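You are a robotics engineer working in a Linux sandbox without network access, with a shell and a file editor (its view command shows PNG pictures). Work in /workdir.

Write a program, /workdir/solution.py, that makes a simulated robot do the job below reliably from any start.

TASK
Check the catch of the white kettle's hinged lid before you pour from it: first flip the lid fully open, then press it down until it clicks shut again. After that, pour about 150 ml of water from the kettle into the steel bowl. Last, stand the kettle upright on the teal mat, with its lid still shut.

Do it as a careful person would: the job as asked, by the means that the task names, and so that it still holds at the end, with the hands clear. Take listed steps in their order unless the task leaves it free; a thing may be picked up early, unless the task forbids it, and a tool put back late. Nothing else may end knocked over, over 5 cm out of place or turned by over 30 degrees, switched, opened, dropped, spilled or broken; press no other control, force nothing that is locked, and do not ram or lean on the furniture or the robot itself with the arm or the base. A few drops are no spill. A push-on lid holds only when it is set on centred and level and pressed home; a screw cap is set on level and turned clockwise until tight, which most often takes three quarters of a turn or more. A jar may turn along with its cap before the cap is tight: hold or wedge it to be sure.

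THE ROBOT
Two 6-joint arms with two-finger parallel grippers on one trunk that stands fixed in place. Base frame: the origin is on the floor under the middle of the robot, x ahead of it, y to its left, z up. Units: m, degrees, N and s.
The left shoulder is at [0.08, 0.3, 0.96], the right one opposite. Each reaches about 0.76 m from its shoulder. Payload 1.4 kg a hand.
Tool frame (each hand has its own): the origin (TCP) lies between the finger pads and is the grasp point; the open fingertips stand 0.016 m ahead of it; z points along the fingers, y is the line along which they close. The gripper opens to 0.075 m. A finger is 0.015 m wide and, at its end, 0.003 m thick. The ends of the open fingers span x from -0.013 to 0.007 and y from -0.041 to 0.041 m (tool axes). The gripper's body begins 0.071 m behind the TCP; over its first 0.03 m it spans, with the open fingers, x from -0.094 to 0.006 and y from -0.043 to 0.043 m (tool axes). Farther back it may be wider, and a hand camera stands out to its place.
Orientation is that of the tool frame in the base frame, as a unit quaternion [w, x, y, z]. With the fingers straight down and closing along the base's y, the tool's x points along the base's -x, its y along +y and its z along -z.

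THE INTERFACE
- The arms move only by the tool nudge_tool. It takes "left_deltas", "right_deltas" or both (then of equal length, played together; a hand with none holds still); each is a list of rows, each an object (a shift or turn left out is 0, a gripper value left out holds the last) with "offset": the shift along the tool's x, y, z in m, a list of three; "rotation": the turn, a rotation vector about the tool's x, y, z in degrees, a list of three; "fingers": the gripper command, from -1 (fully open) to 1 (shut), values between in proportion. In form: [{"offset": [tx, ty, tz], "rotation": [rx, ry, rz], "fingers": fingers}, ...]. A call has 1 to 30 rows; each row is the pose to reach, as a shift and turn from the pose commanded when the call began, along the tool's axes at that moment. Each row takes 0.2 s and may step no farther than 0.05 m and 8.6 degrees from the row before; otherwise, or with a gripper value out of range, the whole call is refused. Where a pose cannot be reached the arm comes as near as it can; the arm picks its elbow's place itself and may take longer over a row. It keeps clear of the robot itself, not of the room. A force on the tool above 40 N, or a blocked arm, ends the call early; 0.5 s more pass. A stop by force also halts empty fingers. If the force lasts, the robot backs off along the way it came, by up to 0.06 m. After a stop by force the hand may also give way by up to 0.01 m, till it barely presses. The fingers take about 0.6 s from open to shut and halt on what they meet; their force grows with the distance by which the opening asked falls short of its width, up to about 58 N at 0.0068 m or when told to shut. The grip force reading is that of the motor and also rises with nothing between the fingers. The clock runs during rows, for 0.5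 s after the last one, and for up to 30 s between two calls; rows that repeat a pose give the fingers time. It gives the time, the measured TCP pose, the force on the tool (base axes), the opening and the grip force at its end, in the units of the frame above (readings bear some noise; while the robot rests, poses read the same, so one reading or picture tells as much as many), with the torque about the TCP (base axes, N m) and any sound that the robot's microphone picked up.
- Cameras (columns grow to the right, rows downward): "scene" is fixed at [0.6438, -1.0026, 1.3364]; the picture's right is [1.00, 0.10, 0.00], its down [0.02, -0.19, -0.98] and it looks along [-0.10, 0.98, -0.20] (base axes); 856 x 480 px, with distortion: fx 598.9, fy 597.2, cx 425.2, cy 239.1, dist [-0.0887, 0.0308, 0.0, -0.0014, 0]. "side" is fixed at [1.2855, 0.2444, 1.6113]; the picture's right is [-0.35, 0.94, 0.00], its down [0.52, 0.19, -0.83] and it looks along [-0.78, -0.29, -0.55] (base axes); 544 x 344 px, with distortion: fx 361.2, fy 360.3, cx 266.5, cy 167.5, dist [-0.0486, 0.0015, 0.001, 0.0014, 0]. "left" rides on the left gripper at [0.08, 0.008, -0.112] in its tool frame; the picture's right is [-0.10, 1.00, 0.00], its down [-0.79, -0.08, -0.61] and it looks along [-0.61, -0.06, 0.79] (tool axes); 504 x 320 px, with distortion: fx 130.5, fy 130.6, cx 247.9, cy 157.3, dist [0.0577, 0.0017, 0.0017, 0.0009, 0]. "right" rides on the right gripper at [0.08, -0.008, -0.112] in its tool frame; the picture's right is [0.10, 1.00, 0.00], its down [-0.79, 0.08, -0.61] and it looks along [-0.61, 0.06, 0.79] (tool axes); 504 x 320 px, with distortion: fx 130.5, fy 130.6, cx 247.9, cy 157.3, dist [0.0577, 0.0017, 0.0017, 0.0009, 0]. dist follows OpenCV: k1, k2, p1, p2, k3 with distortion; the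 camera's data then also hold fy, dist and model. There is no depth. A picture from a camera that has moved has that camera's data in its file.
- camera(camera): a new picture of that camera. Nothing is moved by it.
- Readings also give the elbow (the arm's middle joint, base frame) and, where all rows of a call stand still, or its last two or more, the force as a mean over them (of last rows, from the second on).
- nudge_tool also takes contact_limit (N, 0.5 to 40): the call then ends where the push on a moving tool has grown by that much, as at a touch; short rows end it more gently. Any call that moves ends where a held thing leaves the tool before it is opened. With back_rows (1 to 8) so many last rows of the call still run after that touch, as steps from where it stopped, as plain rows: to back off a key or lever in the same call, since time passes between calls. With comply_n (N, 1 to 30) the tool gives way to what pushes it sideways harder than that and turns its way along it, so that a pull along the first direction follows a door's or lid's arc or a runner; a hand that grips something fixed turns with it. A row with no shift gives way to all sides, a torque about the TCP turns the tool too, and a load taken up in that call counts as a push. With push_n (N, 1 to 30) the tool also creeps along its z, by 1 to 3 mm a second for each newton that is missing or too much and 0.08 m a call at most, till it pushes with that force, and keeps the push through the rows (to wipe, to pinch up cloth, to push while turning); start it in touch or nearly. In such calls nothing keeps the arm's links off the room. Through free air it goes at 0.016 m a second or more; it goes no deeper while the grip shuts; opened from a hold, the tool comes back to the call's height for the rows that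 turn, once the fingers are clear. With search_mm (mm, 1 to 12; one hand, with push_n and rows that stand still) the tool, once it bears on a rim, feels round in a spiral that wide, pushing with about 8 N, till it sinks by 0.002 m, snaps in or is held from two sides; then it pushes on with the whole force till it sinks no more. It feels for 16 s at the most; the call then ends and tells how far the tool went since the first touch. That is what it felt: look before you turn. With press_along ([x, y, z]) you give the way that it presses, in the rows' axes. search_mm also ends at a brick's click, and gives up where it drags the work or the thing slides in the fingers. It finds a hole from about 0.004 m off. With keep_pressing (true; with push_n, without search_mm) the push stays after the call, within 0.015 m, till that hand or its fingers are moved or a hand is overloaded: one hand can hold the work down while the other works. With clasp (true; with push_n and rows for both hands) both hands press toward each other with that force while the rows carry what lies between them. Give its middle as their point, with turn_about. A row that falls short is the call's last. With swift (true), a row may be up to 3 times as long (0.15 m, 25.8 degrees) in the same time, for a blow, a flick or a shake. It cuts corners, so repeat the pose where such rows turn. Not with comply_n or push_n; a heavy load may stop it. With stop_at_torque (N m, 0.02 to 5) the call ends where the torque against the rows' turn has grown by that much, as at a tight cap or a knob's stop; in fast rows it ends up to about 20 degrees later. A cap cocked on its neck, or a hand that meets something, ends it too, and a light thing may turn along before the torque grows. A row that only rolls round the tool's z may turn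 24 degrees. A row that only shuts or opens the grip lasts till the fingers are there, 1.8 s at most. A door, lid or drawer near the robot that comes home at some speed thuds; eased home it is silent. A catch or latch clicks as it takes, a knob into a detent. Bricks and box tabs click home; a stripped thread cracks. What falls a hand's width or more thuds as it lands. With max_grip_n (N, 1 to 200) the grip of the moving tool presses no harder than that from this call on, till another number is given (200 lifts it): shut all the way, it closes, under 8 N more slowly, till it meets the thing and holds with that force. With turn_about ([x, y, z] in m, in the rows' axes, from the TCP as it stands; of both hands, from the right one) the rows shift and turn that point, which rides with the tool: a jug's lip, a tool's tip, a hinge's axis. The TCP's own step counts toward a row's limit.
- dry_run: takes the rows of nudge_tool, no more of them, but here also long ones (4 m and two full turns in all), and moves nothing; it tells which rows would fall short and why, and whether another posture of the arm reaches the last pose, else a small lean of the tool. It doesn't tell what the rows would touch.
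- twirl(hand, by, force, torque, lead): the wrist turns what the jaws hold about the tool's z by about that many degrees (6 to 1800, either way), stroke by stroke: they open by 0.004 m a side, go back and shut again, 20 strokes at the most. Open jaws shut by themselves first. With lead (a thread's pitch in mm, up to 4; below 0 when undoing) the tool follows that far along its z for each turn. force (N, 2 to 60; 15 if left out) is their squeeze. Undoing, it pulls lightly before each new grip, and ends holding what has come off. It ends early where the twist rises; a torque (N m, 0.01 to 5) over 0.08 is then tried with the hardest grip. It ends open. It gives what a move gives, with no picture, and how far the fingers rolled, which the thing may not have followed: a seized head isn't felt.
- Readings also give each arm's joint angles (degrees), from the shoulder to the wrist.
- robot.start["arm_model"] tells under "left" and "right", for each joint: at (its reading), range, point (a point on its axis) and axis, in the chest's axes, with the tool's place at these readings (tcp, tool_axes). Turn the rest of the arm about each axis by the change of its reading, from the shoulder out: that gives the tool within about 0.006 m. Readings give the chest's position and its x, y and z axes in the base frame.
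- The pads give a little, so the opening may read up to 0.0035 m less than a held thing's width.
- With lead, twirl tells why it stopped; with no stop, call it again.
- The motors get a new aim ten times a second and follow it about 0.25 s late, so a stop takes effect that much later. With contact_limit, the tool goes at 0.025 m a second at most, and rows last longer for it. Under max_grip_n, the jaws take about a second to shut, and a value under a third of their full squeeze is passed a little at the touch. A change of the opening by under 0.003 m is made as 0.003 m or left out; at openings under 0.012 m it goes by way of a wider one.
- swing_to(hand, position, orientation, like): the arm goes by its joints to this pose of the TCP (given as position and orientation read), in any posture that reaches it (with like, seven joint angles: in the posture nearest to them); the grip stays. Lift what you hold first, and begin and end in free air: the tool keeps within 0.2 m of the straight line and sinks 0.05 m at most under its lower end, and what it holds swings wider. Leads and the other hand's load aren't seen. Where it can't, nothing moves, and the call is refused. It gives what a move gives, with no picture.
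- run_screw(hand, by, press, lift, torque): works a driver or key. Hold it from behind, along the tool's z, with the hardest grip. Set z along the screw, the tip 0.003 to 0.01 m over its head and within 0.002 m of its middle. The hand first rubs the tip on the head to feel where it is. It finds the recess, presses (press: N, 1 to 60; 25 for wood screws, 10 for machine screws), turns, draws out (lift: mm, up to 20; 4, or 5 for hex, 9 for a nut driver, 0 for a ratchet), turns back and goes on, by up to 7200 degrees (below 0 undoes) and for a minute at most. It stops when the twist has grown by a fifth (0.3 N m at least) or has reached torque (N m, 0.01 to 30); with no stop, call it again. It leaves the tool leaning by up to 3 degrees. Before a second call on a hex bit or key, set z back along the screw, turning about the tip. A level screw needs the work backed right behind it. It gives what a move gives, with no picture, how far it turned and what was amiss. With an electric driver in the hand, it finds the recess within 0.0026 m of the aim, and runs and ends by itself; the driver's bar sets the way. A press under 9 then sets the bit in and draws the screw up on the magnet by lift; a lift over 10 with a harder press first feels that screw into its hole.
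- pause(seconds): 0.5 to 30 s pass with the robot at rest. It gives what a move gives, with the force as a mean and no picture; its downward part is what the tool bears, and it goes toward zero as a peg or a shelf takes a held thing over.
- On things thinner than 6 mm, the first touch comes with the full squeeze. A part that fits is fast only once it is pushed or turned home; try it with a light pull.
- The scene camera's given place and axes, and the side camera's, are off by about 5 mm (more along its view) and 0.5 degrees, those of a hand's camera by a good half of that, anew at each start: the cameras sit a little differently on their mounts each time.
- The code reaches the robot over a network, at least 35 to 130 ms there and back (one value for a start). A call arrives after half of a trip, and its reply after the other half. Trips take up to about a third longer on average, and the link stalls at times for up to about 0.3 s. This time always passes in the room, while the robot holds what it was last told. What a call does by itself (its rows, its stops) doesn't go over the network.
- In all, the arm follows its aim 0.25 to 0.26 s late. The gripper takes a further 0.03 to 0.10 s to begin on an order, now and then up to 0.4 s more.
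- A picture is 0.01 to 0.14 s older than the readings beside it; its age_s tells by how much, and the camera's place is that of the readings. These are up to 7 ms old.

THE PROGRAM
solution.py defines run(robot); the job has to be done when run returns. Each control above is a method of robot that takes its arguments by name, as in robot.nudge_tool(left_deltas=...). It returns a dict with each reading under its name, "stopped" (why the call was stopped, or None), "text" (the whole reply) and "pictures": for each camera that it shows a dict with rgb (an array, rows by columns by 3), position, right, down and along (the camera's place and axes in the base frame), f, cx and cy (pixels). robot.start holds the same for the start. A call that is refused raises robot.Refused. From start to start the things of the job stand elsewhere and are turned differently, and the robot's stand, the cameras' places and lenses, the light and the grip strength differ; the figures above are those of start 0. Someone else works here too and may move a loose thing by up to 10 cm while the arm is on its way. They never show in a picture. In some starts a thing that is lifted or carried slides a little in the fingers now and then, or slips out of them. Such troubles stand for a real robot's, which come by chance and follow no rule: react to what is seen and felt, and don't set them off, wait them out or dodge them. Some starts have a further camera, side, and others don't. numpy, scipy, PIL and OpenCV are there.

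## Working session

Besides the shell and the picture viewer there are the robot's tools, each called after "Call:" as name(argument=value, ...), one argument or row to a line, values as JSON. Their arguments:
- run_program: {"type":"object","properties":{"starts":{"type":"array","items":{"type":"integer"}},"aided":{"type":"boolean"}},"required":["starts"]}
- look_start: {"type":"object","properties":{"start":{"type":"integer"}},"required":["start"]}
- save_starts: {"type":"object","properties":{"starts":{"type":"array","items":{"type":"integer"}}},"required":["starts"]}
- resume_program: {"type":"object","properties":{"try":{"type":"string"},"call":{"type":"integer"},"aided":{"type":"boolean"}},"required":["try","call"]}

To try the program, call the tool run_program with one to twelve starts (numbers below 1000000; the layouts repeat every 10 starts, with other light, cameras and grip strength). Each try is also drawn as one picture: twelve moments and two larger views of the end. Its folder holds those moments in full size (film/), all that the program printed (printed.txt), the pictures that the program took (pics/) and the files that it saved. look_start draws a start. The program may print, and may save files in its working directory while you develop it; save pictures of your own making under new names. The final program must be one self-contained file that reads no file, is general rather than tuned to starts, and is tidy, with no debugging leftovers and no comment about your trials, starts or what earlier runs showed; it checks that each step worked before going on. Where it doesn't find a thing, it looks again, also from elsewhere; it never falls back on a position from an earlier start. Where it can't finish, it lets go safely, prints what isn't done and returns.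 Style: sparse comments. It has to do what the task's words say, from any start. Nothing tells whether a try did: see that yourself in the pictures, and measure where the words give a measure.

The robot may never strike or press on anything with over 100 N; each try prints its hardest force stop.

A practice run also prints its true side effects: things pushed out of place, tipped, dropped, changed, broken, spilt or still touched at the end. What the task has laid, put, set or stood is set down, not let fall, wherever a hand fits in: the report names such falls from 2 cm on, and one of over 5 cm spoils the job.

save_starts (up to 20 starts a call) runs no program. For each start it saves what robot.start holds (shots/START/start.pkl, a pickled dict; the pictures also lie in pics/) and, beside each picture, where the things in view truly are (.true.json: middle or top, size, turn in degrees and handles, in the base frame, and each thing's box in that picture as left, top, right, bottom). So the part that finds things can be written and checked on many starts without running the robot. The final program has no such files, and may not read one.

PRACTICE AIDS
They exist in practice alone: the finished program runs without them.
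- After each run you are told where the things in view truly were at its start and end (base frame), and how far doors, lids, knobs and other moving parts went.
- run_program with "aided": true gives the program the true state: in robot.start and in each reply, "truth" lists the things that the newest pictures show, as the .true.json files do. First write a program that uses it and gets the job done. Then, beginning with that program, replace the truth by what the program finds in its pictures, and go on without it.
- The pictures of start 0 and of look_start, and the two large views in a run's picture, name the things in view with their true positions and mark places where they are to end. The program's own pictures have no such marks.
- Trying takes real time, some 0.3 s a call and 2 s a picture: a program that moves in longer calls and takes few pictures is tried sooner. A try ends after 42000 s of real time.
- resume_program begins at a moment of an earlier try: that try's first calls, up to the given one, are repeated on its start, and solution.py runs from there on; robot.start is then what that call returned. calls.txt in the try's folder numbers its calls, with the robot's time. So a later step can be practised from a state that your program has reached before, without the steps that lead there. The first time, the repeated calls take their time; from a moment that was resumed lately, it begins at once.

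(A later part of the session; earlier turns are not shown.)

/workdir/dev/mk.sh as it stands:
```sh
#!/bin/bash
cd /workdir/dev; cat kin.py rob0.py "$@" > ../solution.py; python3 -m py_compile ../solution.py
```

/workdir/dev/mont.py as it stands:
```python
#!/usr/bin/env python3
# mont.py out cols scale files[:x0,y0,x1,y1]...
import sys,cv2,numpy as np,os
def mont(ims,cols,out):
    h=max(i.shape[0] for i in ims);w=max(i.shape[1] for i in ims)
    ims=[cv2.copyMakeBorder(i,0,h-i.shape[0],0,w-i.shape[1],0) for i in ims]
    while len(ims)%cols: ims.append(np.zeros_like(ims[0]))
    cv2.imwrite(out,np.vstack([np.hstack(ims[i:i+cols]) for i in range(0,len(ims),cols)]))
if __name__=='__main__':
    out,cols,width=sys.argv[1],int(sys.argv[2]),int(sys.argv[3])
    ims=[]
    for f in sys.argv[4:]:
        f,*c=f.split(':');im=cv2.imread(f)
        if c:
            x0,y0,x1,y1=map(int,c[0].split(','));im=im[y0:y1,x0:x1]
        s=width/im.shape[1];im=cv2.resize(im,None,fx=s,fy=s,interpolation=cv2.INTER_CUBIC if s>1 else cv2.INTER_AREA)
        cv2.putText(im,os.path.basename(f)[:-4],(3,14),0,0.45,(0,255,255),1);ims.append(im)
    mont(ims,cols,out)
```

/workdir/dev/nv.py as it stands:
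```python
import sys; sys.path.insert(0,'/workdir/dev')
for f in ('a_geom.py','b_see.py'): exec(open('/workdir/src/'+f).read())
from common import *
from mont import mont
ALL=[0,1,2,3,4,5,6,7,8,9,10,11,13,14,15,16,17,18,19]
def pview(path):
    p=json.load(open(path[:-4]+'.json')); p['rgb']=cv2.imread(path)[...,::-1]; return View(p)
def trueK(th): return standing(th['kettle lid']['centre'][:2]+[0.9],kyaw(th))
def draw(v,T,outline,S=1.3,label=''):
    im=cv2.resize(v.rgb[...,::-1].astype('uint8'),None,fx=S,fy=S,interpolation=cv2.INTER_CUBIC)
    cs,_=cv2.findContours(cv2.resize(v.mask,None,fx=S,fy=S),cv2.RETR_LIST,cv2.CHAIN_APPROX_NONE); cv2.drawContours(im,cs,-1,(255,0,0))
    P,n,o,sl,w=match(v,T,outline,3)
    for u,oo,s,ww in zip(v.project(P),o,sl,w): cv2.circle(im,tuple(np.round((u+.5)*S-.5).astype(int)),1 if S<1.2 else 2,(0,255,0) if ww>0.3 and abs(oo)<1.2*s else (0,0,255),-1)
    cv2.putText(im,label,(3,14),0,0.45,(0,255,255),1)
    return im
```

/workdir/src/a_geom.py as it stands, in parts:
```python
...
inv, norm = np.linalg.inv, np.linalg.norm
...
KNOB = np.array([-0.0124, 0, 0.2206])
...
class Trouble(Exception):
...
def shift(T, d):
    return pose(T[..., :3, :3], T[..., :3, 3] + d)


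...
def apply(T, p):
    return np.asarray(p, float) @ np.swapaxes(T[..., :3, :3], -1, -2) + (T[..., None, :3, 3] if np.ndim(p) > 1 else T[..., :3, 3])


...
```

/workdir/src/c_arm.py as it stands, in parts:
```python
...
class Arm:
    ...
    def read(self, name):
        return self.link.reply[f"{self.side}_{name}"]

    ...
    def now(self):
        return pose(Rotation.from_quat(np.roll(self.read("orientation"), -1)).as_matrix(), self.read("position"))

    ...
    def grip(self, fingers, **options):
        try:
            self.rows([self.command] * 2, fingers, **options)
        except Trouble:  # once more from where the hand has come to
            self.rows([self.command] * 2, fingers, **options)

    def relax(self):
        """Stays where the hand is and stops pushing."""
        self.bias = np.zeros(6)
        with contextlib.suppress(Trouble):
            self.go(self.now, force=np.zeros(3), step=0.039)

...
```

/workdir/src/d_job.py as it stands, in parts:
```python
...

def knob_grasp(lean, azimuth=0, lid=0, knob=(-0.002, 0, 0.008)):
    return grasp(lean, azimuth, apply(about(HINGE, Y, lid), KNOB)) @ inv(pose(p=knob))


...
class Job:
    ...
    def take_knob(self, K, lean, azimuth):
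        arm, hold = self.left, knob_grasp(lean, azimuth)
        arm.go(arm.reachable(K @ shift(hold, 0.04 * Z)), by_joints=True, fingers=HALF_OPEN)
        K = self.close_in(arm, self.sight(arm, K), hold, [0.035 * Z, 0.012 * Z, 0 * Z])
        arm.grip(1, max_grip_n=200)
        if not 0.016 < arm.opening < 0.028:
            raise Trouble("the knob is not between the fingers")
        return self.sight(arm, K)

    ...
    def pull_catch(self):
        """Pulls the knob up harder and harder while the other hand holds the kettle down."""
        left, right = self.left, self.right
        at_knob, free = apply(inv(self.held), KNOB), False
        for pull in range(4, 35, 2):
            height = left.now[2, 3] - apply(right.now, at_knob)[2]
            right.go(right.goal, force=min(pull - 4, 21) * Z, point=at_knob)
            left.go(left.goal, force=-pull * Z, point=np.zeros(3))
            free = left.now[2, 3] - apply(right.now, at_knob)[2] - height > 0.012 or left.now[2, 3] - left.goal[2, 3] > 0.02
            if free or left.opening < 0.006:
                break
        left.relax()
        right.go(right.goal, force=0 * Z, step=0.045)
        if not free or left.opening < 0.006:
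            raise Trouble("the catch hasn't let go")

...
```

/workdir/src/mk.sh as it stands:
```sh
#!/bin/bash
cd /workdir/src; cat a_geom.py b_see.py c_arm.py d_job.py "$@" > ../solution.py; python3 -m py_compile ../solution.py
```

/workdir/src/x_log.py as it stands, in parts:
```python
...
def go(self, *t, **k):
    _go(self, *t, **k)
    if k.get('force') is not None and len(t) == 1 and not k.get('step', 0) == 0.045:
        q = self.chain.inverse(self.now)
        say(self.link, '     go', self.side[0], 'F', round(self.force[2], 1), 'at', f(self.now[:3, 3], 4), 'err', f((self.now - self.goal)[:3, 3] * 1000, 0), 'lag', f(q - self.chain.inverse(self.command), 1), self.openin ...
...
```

```bash
cd /workdir; cat dev/shots.py; python3 dev/mont.py /tmp/o.png 2 800 runs/033_start123/pics/038_left.png:190,110,310,200 runs/033_start123/pics/$(ls runs/033_start123/pics | grep left.png | sed -n 15p):190,110,310,200 runs/027_start113/pics/042_left.png:190,110,310,200 runs/033_start119/pics/$(ls runs/033_start119/pics | grep left.png | sed -n 14p):190,110,310,200
```

```text
# shots.py run idx... : draws fits logged in shots.pkl
import sys; sys.path.insert(0,'/workdir/dev')
from nv import *
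import glob, pickle
def shots(run):
    S=pickle.load(open(f'/workdir/runs/{run}/shots.pkl','rb')); files=[f for f in sorted(glob.glob(f'/workdir/runs/{run}/pics/*.png')) if f.endswith(('left.png','right.png')) and '/000_' not in f]
    k=0; seen={}
    for s in S:
        if s['n'] not in seen:
            # match by the camera's place
            best=min(files,key=lambda f:(not f.endswith(s['camera']+'.png'))*9+norm(np.array(json.load(open(f[:-4]+'.json'))['position'])-apply(s['tool'],[0.08,0.008*(1 if s['camera']=='left' else -1),-0.112]))+2e-5*abs(int(f.split('/')[-1][:3])-s['n']*1.1))
            seen[s['n']]=best
        s['file']=seen[s['n']]
    return S
def sview(s):
    v=pview(s['file']); v.hide_gripper(s['tool'],s['gap']); return v
if __name__=='__main__':
    ims=[]
    for a in sys.argv[2:]:
        run,idx=a.split(':'); S=shots(run)
        for i in idx.split(','):
            s=S[int(i)]; ims.append(draw(sview(s),s['K'],kettle_outline,1.3,f"{run} {i} {s['file'].split('/')[-1]}"))
    mont(ims,int(sys.argv[1]),'/tmp/o.png')
```

View /tmp/o.png

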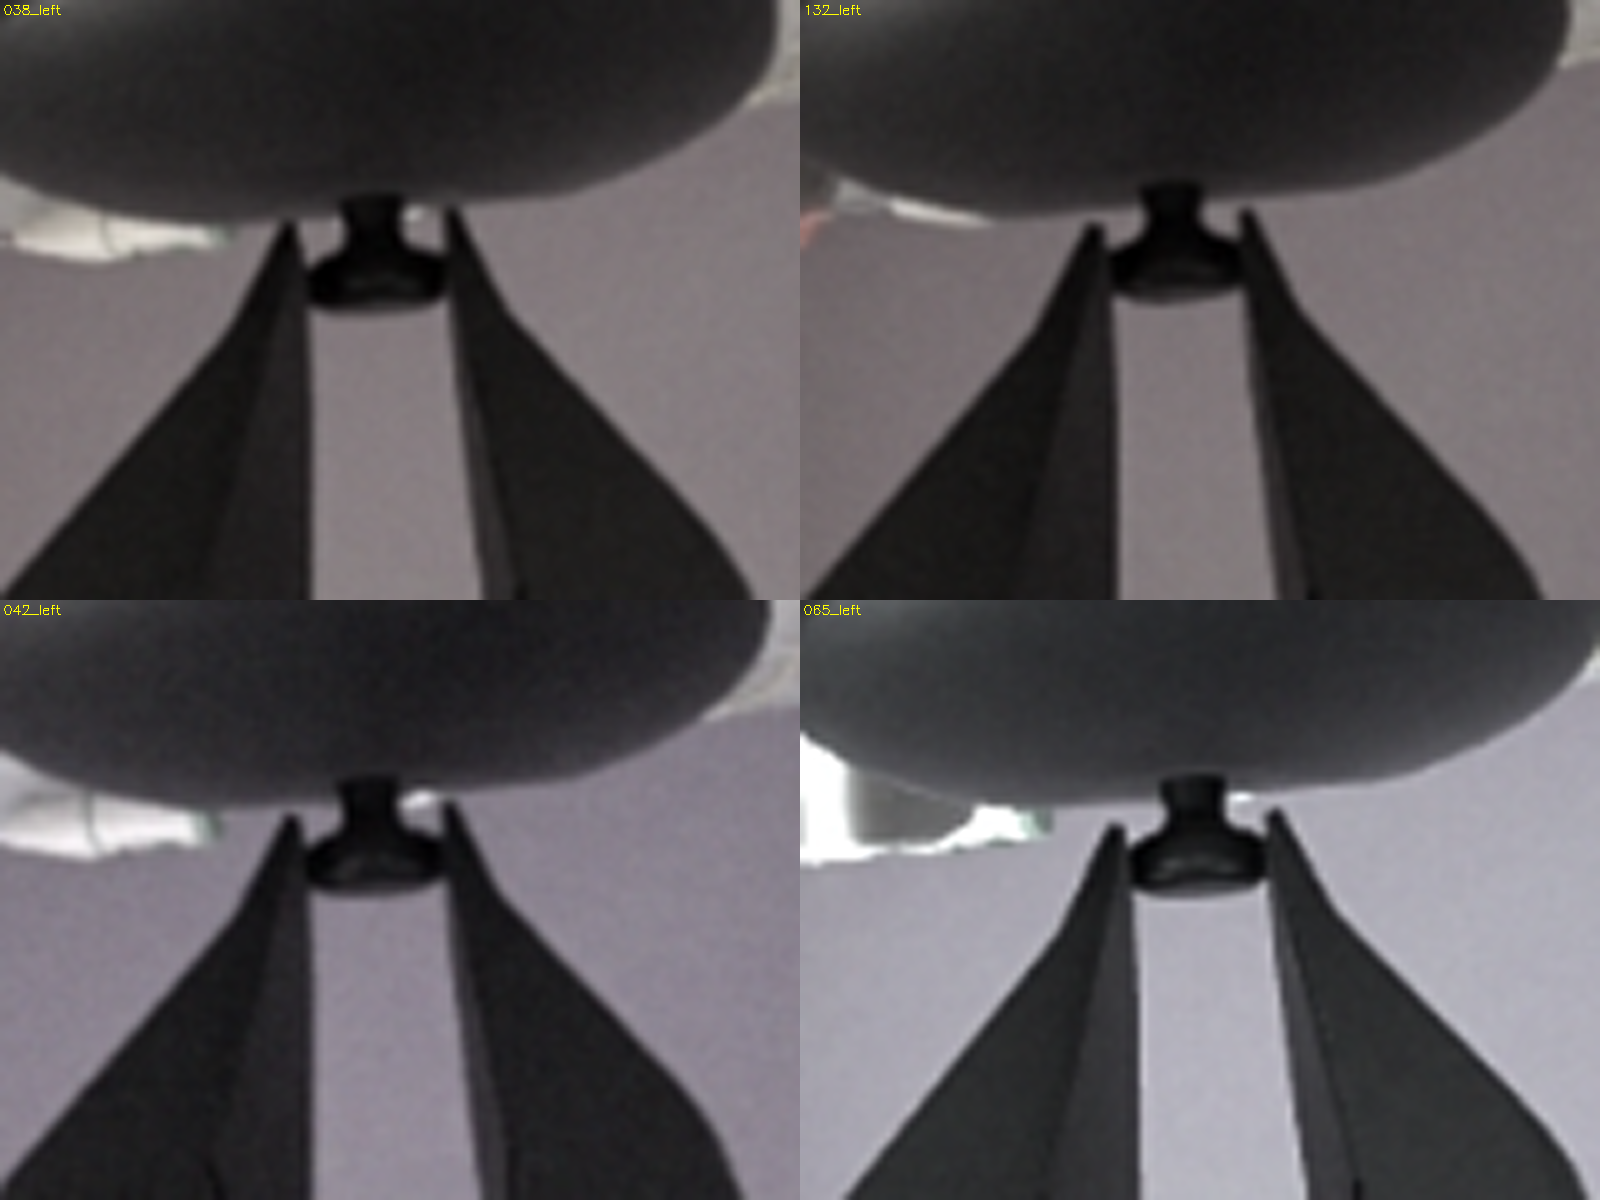

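```bash
cd /workdir; python3 - <<'E'
p='src/d_job.py'; s=open(p).read()
s=s.replace('''        arm.grip(1, max_grip_n=200)
        if not 0.016 < arm.opening < 0.028:
            raise Trouble("the knob is not between the fingers")
''','''        arm.go(shift(arm.goal, -0.009 * Z))  # until the fingertips rest on the lid
        arm.grip(1, max_grip_n=200)
        if not 0.016 < arm.opening < 0.028:
            raise Trouble("the knob is not between the fingers")
        arm.relax()
''')
s=s.replace("knob=(-0.002, 0, 0.008)","knob=(-0.0035, 0, 0.0095)")
a=s.index('        at_knob, free = '); b=s.index('        if not free or left.opening')
s=s[:a]+'''        at_knob, free = apply(inv(self.held), KNOB), False
        with contextlib.suppress(Trouble):
            for pull in range(4, 35, 2):
                height = left.now[2, 3] - apply(right.now, at_knob)[2]
                right.go(right.goal, force=min(pull - 4, 21) * Z, point=at_knob)
                left.go(left.goal, force=-pull * Z, point=np.zeros(3))
                free = left.now[2, 3] - apply(right.now, at_knob)[2] - height > 0.012 or left.now[2, 3] - left.goal[2, 3] > 0.02
                if free or left.opening < 0.006:
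                    break
        left.relax()
        right.go(right.goal, force=0 * Z, step=0.045)
'''+s[b:]
open(p,'w').write(s)
E
cat > src/x_lid.py <<'E'
Job.pour = Job.stand_on_mat = lambda self: None
E
cd src; ./mk.sh x_log.py x_lid.py
```

```text
(no output)
```

Call:
run_program(
  starts=[123,119,130,131,133,134,135,136,137,138,139,152],
  aided=true,
)

```text
start 123: the program ran to its end; ended at 216 s after 218 calls; force stops 0; side effects: none; picture: runs/034_start123/film.png
truly, at the start (base frame, m): kettle lid middle [0.448, 0.152, 1.099], turned to -0.0 degrees (shut 0.0, open 82.0); kettle middle [0.42, 0.159, 0.998], turned 167.0 degrees; steel mixing bowl middle [0.582, -0.218, 0.962], turned 85.0 degrees; silicone mat middle [0.743, 0.044, 0.903], turned -3.0 degrees; kettle switch middle [0.419, 0.259, 0.922], turned to -0.0 degrees (shut 0.0, open 14.0); silicone spatula middle [0.468, -0.531, 0.906], turned -90.0 degrees; medium glass beaker middle [0.701, 0.248, 0.947], turned -102.0 degrees; rinsing beaker middle [0.724, 0.375, 0.963], turned -82.0 degrees; cream jar lid middle [0.665, -0.55, 0.949], turned -80.0 degrees
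truly, at the end (base frame, m): kettle lid middle [0.46, 0.154, 1.102], turned to 2.9 degrees (shut 0.0, open 82.0); kettle middle [0.434, 0.166, 0.998], turned 157.0 degrees; steel mixing bowl middle [0.582, -0.218, 0.962], turned 85.0 degrees; silicone mat middle [0.743, 0.044, 0.903], turned -3.0 degrees; kettle switch middle [0.449, 0.264, 0.922], turned to 0.0 degrees (shut 0.0, open 14.0); silicone spatula middle [0.468, -0.531, 0.906], turned -90.0 degrees
truly, parts that move: kettle lid turns from 0 (shut) to 82 (open) degrees: -0 at the start, -0 to 82 on the way, 2.9 at the end; kettle switch turns from 0 (shut) to 14 (open) degrees: -0 at the start, -0 to -0 on the way, 0 at the end
Trying again: the knob is not between the fingers.
Trying again: the lid hasn't followed the hand.
Trying again: the knob is not between the fingers.
Not done: check the lid's catch, pour the water, stand the kettle on the mat. Reason: the knob is not between

start 119: the program ran to its end; ended at 88 s after 94 calls; force stops 0; side effects: kettle is still touched; picture: runs/034_start119/film.png
truly, at the start (base frame, m): kettle lid middle [0.5, 0.165, 1.099], turned to -0.0 degrees (shut 0.0, open 82.0); kettle middle [0.476, 0.151, 0.998], turned -150.0 degrees; steel mixing bowl middle [0.647, -0.166, 0.962], turned 154.0 degrees; silicone mat middle [0.7, 0.171, 0.903], turned -90.0 degrees; kettle switch middle [0.406, 0.222, 0.922], turned to -0.0 degrees (shut 0.0, open 14.0); silicone spatula middle [0.468, -0.581, 0.906], turned -90.0 degrees; medium glass beaker middle [0.701, 0.35, 0.947], turned -102.0 degrees
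truly, at the end (base frame, m): kettle lid middle [0.482, 0.161, 1.099], turned to -0.0 degrees (shut 0.0, open 82.0); kettle middle [0.456, 0.172, 0.998], turned 158.0 degrees; steel mixing bowl middle [0.647, -0.166, 0.962], turned 154.0 degrees; silicone mat middle [0.7, 0.171, 0.903], turned -90.0 degrees; kettle switch middle [0.47, 0.271, 0.922], turned to 0.0 degrees (shut 0.0, open 14.0); medium glass beaker middle [0.701, 0.35, 0.947], turned -102.0 degrees; rinsing beaker middle [0.724, 0.477, 0.963], turned -82.0 degrees
truly, parts that move: kettle lid turns from 0 (shut) to 82 (open) degrees: -0 at the start, -0 to 82 on the way, -0 at the end; kettle switch turns from 0 (shut) to 14 (open) degrees: -0 at the start, -0 to -0 on the way, 0 at the end

start 130: the program ran to its end; ended at 127 s after 127 calls; force stops 0; side effects: kettle is still touched; picture: runs/034_start130/film.png
truly, at the start (base frame, m): kettle lid middle [0.467, 0.134, 1.099], turned to -0.0 degrees (shut 0.0, open 82.0); kettle middle [0.495, 0.133, 0.998], turned -3.0 degrees; steel mixing bowl middle [0.498, -0.248, 0.962], turned 97.0 degrees; silicone mat middle [0.749, 0.045, 0.903], turned 90.0 degrees; silicone spatula middle [0.468, -0.531, 0.906], turned -90.0 degrees; kettle switch middle [0.515, 0.035, 0.922], turned to -0.0 degrees (shut 0.0, open 14.0); medium glass beaker middle [0.701, 0.24, 0.947], turned -102.0 degrees; rinsing beaker middle [0.724, 0.367, 0.963], turned -82.0 degrees; cream jar lid middle [0.665, -0.55, 0.949], turned -80.0 degrees
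truly, at the end (base frame, m): kettle lid middle [0.446, 0.099, 1.099], turned to -0.0 degrees (shut 0.0, open 82.0); kettle middle [0.421, 0.112, 0.998], turned 153.0 degrees; steel mixing bowl middle [0.498, -0.248, 0.962], turned 97.0 degrees; silicone mat middle [0.749, 0.045, 0.903], turned 90.0 degrees; kettle switch middle [0.444, 0.209, 0.922], turned to 0.0 degrees (shut 0.0, open 14.0); medium glass beaker middle [0.701, 0.24, 0.947], turned -102.0 degrees; rinsing beaker middle [0.724, 0.367, 0.963], turned -82.0 degrees
truly, parts that move: kettle lid turns from 0 (shut) to 82 (open) degrees: -0 at the start, -0 to 82 on the way, -0 at the end; kettle switch turns from 0 (shut) to 14 (open) degrees: -0 at the start, -0 to -0 on the way, 0 at the end

start 131: the program ran to its end; ended at 139 s after 134 calls; force stops 0; side effects: kettle is still touched; picture: runs/034_start131/film.png
truly, at the start (base frame, m): kettle lid middle [0.472, 0.164, 1.099], turned to -0.0 degrees (shut 0.0, open 82.0); kettle middle [0.491, 0.144, 0.998], turned -45.0 degrees; steel mixing bowl middle [0.498, -0.234, 0.962], turned -78.0 degrees; silicone mat middle [0.7, 0.044, 0.903], turned -90.0 degrees; silicone spatula middle [0.468, -0.531, 0.906], turned -90.0 degrees; kettle switch middle [0.44, 0.058, 0.922], turned to -0.0 degrees (shut 0.0, open 14.0); medium glass beaker middle [0.701, 0.223, 0.947], turned -102.0 degrees; rinsing beaker middle [0.724, 0.35, 0.963], turned -82.0 degrees; cream jar lid middle [0.665, -0.55, 0.949], turned -80.0 degrees
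truly, at the end (base frame, m): kettle lid middle [0.452, 0.183, 1.099], turned to -0.0 degrees (shut 0.0, open 82.0); kettle middle [0.429, 0.198, 0.998], turned 148.0 degrees; steel mixing bowl middle [0.498, -0.234, 0.962], turned -78.0 degrees; silicone mat middle [0.7, 0.044, 0.903], turned -90.0 degrees; kettle switch middle [0.459, 0.292, 0.922], turned to 0.0 degrees (shut 0.0, open 14.0); medium glass beaker middle [0.701, 0.223, 0.947], turned -102.0 degrees; rinsing beaker middle [0.724, 0.35, 0.963], turned -82.0 degrees
truly, parts that move: kettle lid turns from 0 (shut) to 82 (open) degrees: -0 at the start, -0 to 82 on the way, -0 at the end; kettle switch turns from 0 (shut) to 14 (open) degrees: -0 at the start, -0 to -0 on the way, 0 at the end

start 133: the program ran to its end; ended at 65 s after 68 calls; force stops 0; side effects: kettle is still touched; picture: runs/034_start133/film.png
truly, at the start (base frame, m): kettle lid middle [0.448, 0.152, 1.099], turned to -0.0 degrees (shut 0.0, open 82.0); kettle middle [0.42, 0.159, 0.998], turned 167.0 degrees; steel mixing bowl middle [0.582, -0.218, 0.962], turned 85.0 degrees; silicone mat middle [0.743, 0.044, 0.903], turned -3.0 degrees; kettle switch middle [0.419, 0.259, 0.922], turned to -0.0 degrees (shut 0.0, open 14.0); silicone spatula middle [0.468, -0.531, 0.906], turned -90.0 degrees; medium glass beaker middle [0.701, 0.248, 0.947], turned -102.0 degrees; rinsing beaker middle [0.724, 0.375, 0.963], turned -82.0 degrees; cream jar lid middle [0.665, -0.55, 0.949], turned -80.0 degrees
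truly, at the end (base frame, m): kettle lid middle [0.45, 0.154, 1.099], turned to -0.0 degrees (shut 0.0, open 82.0); kettle middle [0.424, 0.162, 0.998], turned 163.0 degrees; steel mixing bowl middle [0.582, -0.218, 0.962], turned 85.0 degrees; silicone mat middle [0.743, 0.044, 0.903], turned -3.0 degrees; kettle switch middle [0.429, 0.262, 0.922], turned to 0.0 degrees (shut 0.0, open 14.0); medium glass beaker middle [0.701, 0.248, 0.947], turned -102.0 degrees; rinsing beaker middle [0.724, 0.375, 0.963], turned -82.0 degrees
truly, parts that move: kettle lid turns from 0 (shut) to 82 (open) degrees: -0 at the start, -0 to 82 on the way, -0 at the end; kettle switch turns from 0 (shut) to 14 (open) degrees: -0 at the start, -0 to -0 on the way, 0 at the end

start 134: the program ran to its end; ended at 111 s after 113 calls; force stops 0; side effects: none; picture: runs/034_start134/film.png
truly, at the start (base frame, m): kettle lid middle [0.493, 0.021, 1.099], turned to -0.0 degrees (shut 0.0, open 82.0); kettle middle [0.484, -0.006, 0.998], turned -109.0 degrees; steel mixing bowl middle [0.51, -0.353, 0.962], turned 2.0 degrees; silicone mat middle [0.7, -0.058, 0.903], turned -90.0 degrees; silicone spatula middle [0.468, -0.631, 0.906], turned -90.0 degrees; kettle switch middle [0.384, 0.004, 0.922], turned to -0.0 degrees (shut 0.0, open 14.0); rinsing beaker middle [0.724, 0.248, 0.963], turned -82.0 degrees; medium glass beaker middle [0.701, 0.121, 0.947], turned -102.0 degrees
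truly, at the end (base frame, m): kettle lid middle [0.45, 0.051, 1.099], turned to -0.0 degrees (shut 0.0, open 82.0); kettle middle [0.427, 0.067, 0.998], turned 147.0 degrees; steel mixing bowl middle [0.51, -0.353, 0.962], turned 2.0 degrees; silicone mat middle [0.7, -0.058, 0.903], turned -90.0 degrees; silicone spatula middle [0.468, -0.631, 0.906], turned -90.0 degrees; kettle switch middle [0.46, 0.161, 0.922], turned to 0.0 degrees (shut 0.0, open 14.0)
truly, parts that move: kettle lid turns from 0 (shut) to 82 (open) degrees: -0 at the start, -0 to 82 on the way, -0 at the end; kettle switch turns from 0 (shut) to 14 (open) degrees: -0 at the start, -0 to -0 on the way, 0 at the end

start 135: the program ran to its end; ended at 97 s after 107 calls; force stops 0; side effects: kettle is still touched; picture: runs/034_start135/film.png
truly, at the start (base frame, m): kettle lid middle [0.439, 0.095, 1.099], turned to -0.0 degrees (shut 0.0, open 82.0); kettle middle [0.433, 0.123, 0.998], turned 103.0 degrees; steel mixing bowl middle [0.455, -0.21, 0.962], turned -177.0 degrees; silicone mat middle [0.716, -0.019, 0.903], turned 9.0 degrees; kettle switch middle [0.522, 0.168, 0.922], turned to -0.0 degrees (shut 0.0, open 14.0); silicone spatula middle [0.468, -0.581, 0.906], turned -90.0 degrees; medium glass beaker middle [0.701, 0.188, 0.947], turned -102.0 degrees; rinsing beaker middle [0.724, 0.315, 0.963], turned -82.0 degrees
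truly, at the end (base frame, m): kettle lid middle [0.448, 0.097, 1.099], turned to -0.0 degrees (shut 0.0, open 82.0); kettle middle [0.429, 0.119, 0.998], turned 132.0 degrees; steel mixing bowl middle [0.455, -0.21, 0.962], turned -177.0 degrees; silicone mat middle [0.716, -0.019, 0.903], turned 9.0 degrees; kettle switch middle [0.485, 0.201, 0.922], turned to 0.0 degrees (shut 0.0, open 14.0); medium glass beaker middle [0.701, 0.188, 0.947], turned -102.0 degrees; rinsing beaker middle [0.724, 0.315, 0.963], turned -82.0 degrees
truly, parts that move: kettle lid turns from 0 (shut) to 82 (open) degrees: -0 at the start, -0 to 82 on the way, -0 at the end; kettle switch turns from 0 (shut) to 14 (open) degrees: -0 at the start, -0 to -0 on the way, 0 at the end

start 136: the program ran to its end; ended at 101 s after 100 calls; force stops 0; side effects: kettle is still touched; picture: runs/034_start136/film.png
truly, at the start (base frame, m): kettle lid middle [0.543, 0.227, 1.099], turned to -0.0 degrees (shut 0.0, open 82.0); kettle middle [0.542, 0.199, 0.998], turned -90.0 degrees; steel mixing bowl middle [0.478, -0.252, 0.962], turned -101.0 degrees; silicone mat middle [0.754, 0.14, 0.903], turned -175.0 degrees; kettle switch middle [0.446, 0.174, 0.922], turned to -0.0 degrees (shut 0.0, open 14.0); silicone spatula middle [0.468, -0.581, 0.906], turned -90.0 degrees; medium glass beaker middle [0.701, 0.315, 0.947], turned -102.0 degrees; rinsing beaker middle [0.724, 0.442, 0.963], turned -82.0 degrees
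truly, at the end (base frame, m): kettle lid middle [0.503, 0.231, 1.099], turned to -0.0 degrees (shut 0.0, open 82.0); kettle middle [0.475, 0.232, 0.998], turned 179.0 degrees; steel mixing bowl middle [0.478, -0.252, 0.962], turned -101.0 degrees; silicone mat middle [0.754, 0.14, 0.903], turned -175.0 degrees; kettle switch middle [0.453, 0.329, 0.922], turned to 0.0 degrees (shut 0.0, open 14.0); medium glass beaker middle [0.701, 0.315, 0.947], turned -102.0 degrees; rinsing beaker middle [0.724, 0.442, 0.963], turned -82.0 degrees
truly, parts that move: kettle lid turns from 0 (shut) to 82 (open) degrees: -0 at the start, -0 to 82 on the way, -0 at the end; kettle switch turns from 0 (shut) to 14 (open) degrees: -0 at the start, -0 to -0 on the way, 0 at the end

start 137: the program ran to its end; ended at 99 s after 100 calls; force stops 0; side effects: kettle is still touched; picture: runs/034_start137/film.png
truly, at the start (base frame, m): kettle lid middle [0.424, 0.178, 1.099], turned to -0.0 degrees (shut 0.0, open 82.0); kettle middle [0.417, 0.15, 0.998], turned -102.0 degrees; steel mixing bowl middle [0.461, -0.22, 0.962], turned -34.0 degrees; silicone mat middle [0.709, 0.119, 0.903], turned -155.0 degrees; kettle switch middle [0.318, 0.148, 0.922], turned to -0.0 degrees (shut 0.0, open 14.0); silicone spatula middle [0.468, -0.581, 0.906], turned -90.0 degrees; medium glass beaker middle [0.701, 0.312, 0.947], turned -102.0 degrees; rinsing beaker middle [0.724, 0.439, 0.963], turned -82.0 degrees
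truly, at the end (base frame, m): kettle lid middle [0.415, 0.194, 1.099], turned to -0.0 degrees (shut 0.0, open 82.0); kettle middle [0.392, 0.21, 0.998], turned 146.0 degrees; steel mixing bowl middle [0.461, -0.22, 0.962], turned -34.0 degrees; silicone mat middle [0.709, 0.119, 0.903], turned -155.0 degrees; kettle switch middle [0.426, 0.303, 0.922], turned to 0.0 degrees (shut 0.0, open 14.0); medium glass beaker middle [0.701, 0.312, 0.947], turned -102.0 degrees; rinsing beaker middle [0.724, 0.439, 0.963], turned -82.0 degrees
truly, parts that move: kettle lid turns from 0 (shut) to 82 (open) degrees: -0 at the start, -0 to 82 on the way, -0 at the end; kettle switch turns from 0 (shut) to 14 (open) degrees: -0 at the start, -0 to -0 on the way, 0 at the end

start 138: the program ran to its end; ended at 101 s after 100 calls; force stops 0; side effects: kettle is still touched; picture: runs/034_start138/film.png
truly, at the start (base frame, m): kettle lid middle [0.459, 0.247, 1.099], turned to -0.0 degrees (shut 0.0, open 82.0); kettle middle [0.455, 0.219, 0.998], turned -97.0 degrees; steel mixing bowl middle [0.561, -0.165, 0.962], turned 1.0 degrees; silicone mat middle [0.734, 0.19, 0.903], turned -23.0 degrees; kettle switch middle [0.357, 0.206, 0.922], turned to -0.0 degrees (shut 0.0, open 14.0); silicone spatula middle [0.468, -0.481, 0.906], turned -90.0 degrees; medium glass beaker middle [0.654, 0.379, 0.947], turned -102.0 degrees; cream jar lid middle [0.665, -0.5, 0.949], turned -80.0 degrees; cream jar middle [0.665, -0.5, 0.926], turned -80.0 degrees; cream jar lid middle [0.645, -0.625, 0.949], turned -60.0 degrees
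truly, at the end (base frame, m): kettle lid middle [0.463, 0.247, 1.099], turned to -0.0 degrees (shut 0.0, open 82.0); kettle middle [0.435, 0.245, 0.998], turned -174.0 degrees; steel mixing bowl middle [0.561, -0.165, 0.962], turned 1.0 degrees; silicone mat middle [0.734, 0.19, 0.903], turned -23.0 degrees; kettle switch middle [0.401, 0.338, 0.922], turned to 0.0 degrees (shut 0.0, open 14.0); medium glass beaker middle [0.654, 0.379, 0.947], turned -102.0 degrees; rinsing beaker middle [0.677, 0.506, 0.963], turned -82.0 degrees
truly, parts that move: kettle lid turns from 0 (shut) to 82 (open) degrees: -0 at the start, -0 to 82 on the way, -0 at the end; kettle switch turns from 0 (shut) to 14 (open) degrees: -0 at the start, -0 to -0 on the way, 0 at the end

start 139: the program ran to its end; ended at 87 s after 95 calls; force stops 0; side effects: kettle is still touched; picture: runs/034_start139/film.png
truly, at the start (base frame, m): kettle lid middle [0.5, 0.165, 1.099], turned to -0.0 degrees (shut 0.0, open 82.0); kettle middle [0.476, 0.151, 0.998], turned -150.0 degrees; steel mixing bowl middle [0.647, -0.166, 0.962], turned 154.0 degrees; silicone mat middle [0.7, 0.171, 0.903], turned -90.0 degrees; kettle switch middle [0.406, 0.222, 0.922], turned to -0.0 degrees (shut 0.0, open 14.0); silicone spatula middle [0.468, -0.581, 0.906], turned -90.0 degrees; medium glass beaker middle [0.701, 0.35, 0.947], turned -102.0 degrees
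truly, at the end (base frame, m): kettle lid middle [0.463, 0.159, 1.099], turned to -0.0 degrees (shut 0.0, open 82.0); kettle middle [0.44, 0.175, 0.998], turned 146.0 degrees; steel mixing bowl middle [0.647, -0.166, 0.962], turned 154.0 degrees; silicone mat middle [0.7, 0.171, 0.903], turned -90.0 degrees; kettle switch middle [0.475, 0.268, 0.922], turned to 0.0 degrees (shut 0.0, open 14.0); medium glass beaker middle [0.701, 0.35, 0.947], turned -102.0 degrees; rinsing beaker middle [0.724, 0.477, 0.963], turned -82.0 degrees
truly, parts that move: kettle lid turns from 0 (shut) to 82 (open) degrees: -0 at the start, -0 to 82 on the way, -0 at the end; kettle switch turns from 0 (shut) to 14 (open) degrees: -0 at the start, -0 to -0 on the way, 0 at the end

start 152: the simulator could not run this start; take another
```

```bash
cd /workdir; ls; wc -l src/*.py; cat src/mk.sh
```

```text
__pycache__
dev
pics
runs
shots
solution.py
src
start0
tmp
  157 src/a_geom.py
  268 src/b_see.py
  165 src/c_arm.py
  586 src/d_job.py
    7 src/x_dry.py
   31 src/x_exp.py
   12 src/x_exp2.py
    1 src/x_lid.py
   83 src/x_log.py
   26 src/x_wet.py
 1336 total
#!/bin/bash
cd /workdir/src; cat a_geom.py b_see.py c_arm.py d_job.py "$@" > ../solution.py; python3 -m py_compile ../solution.py
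```

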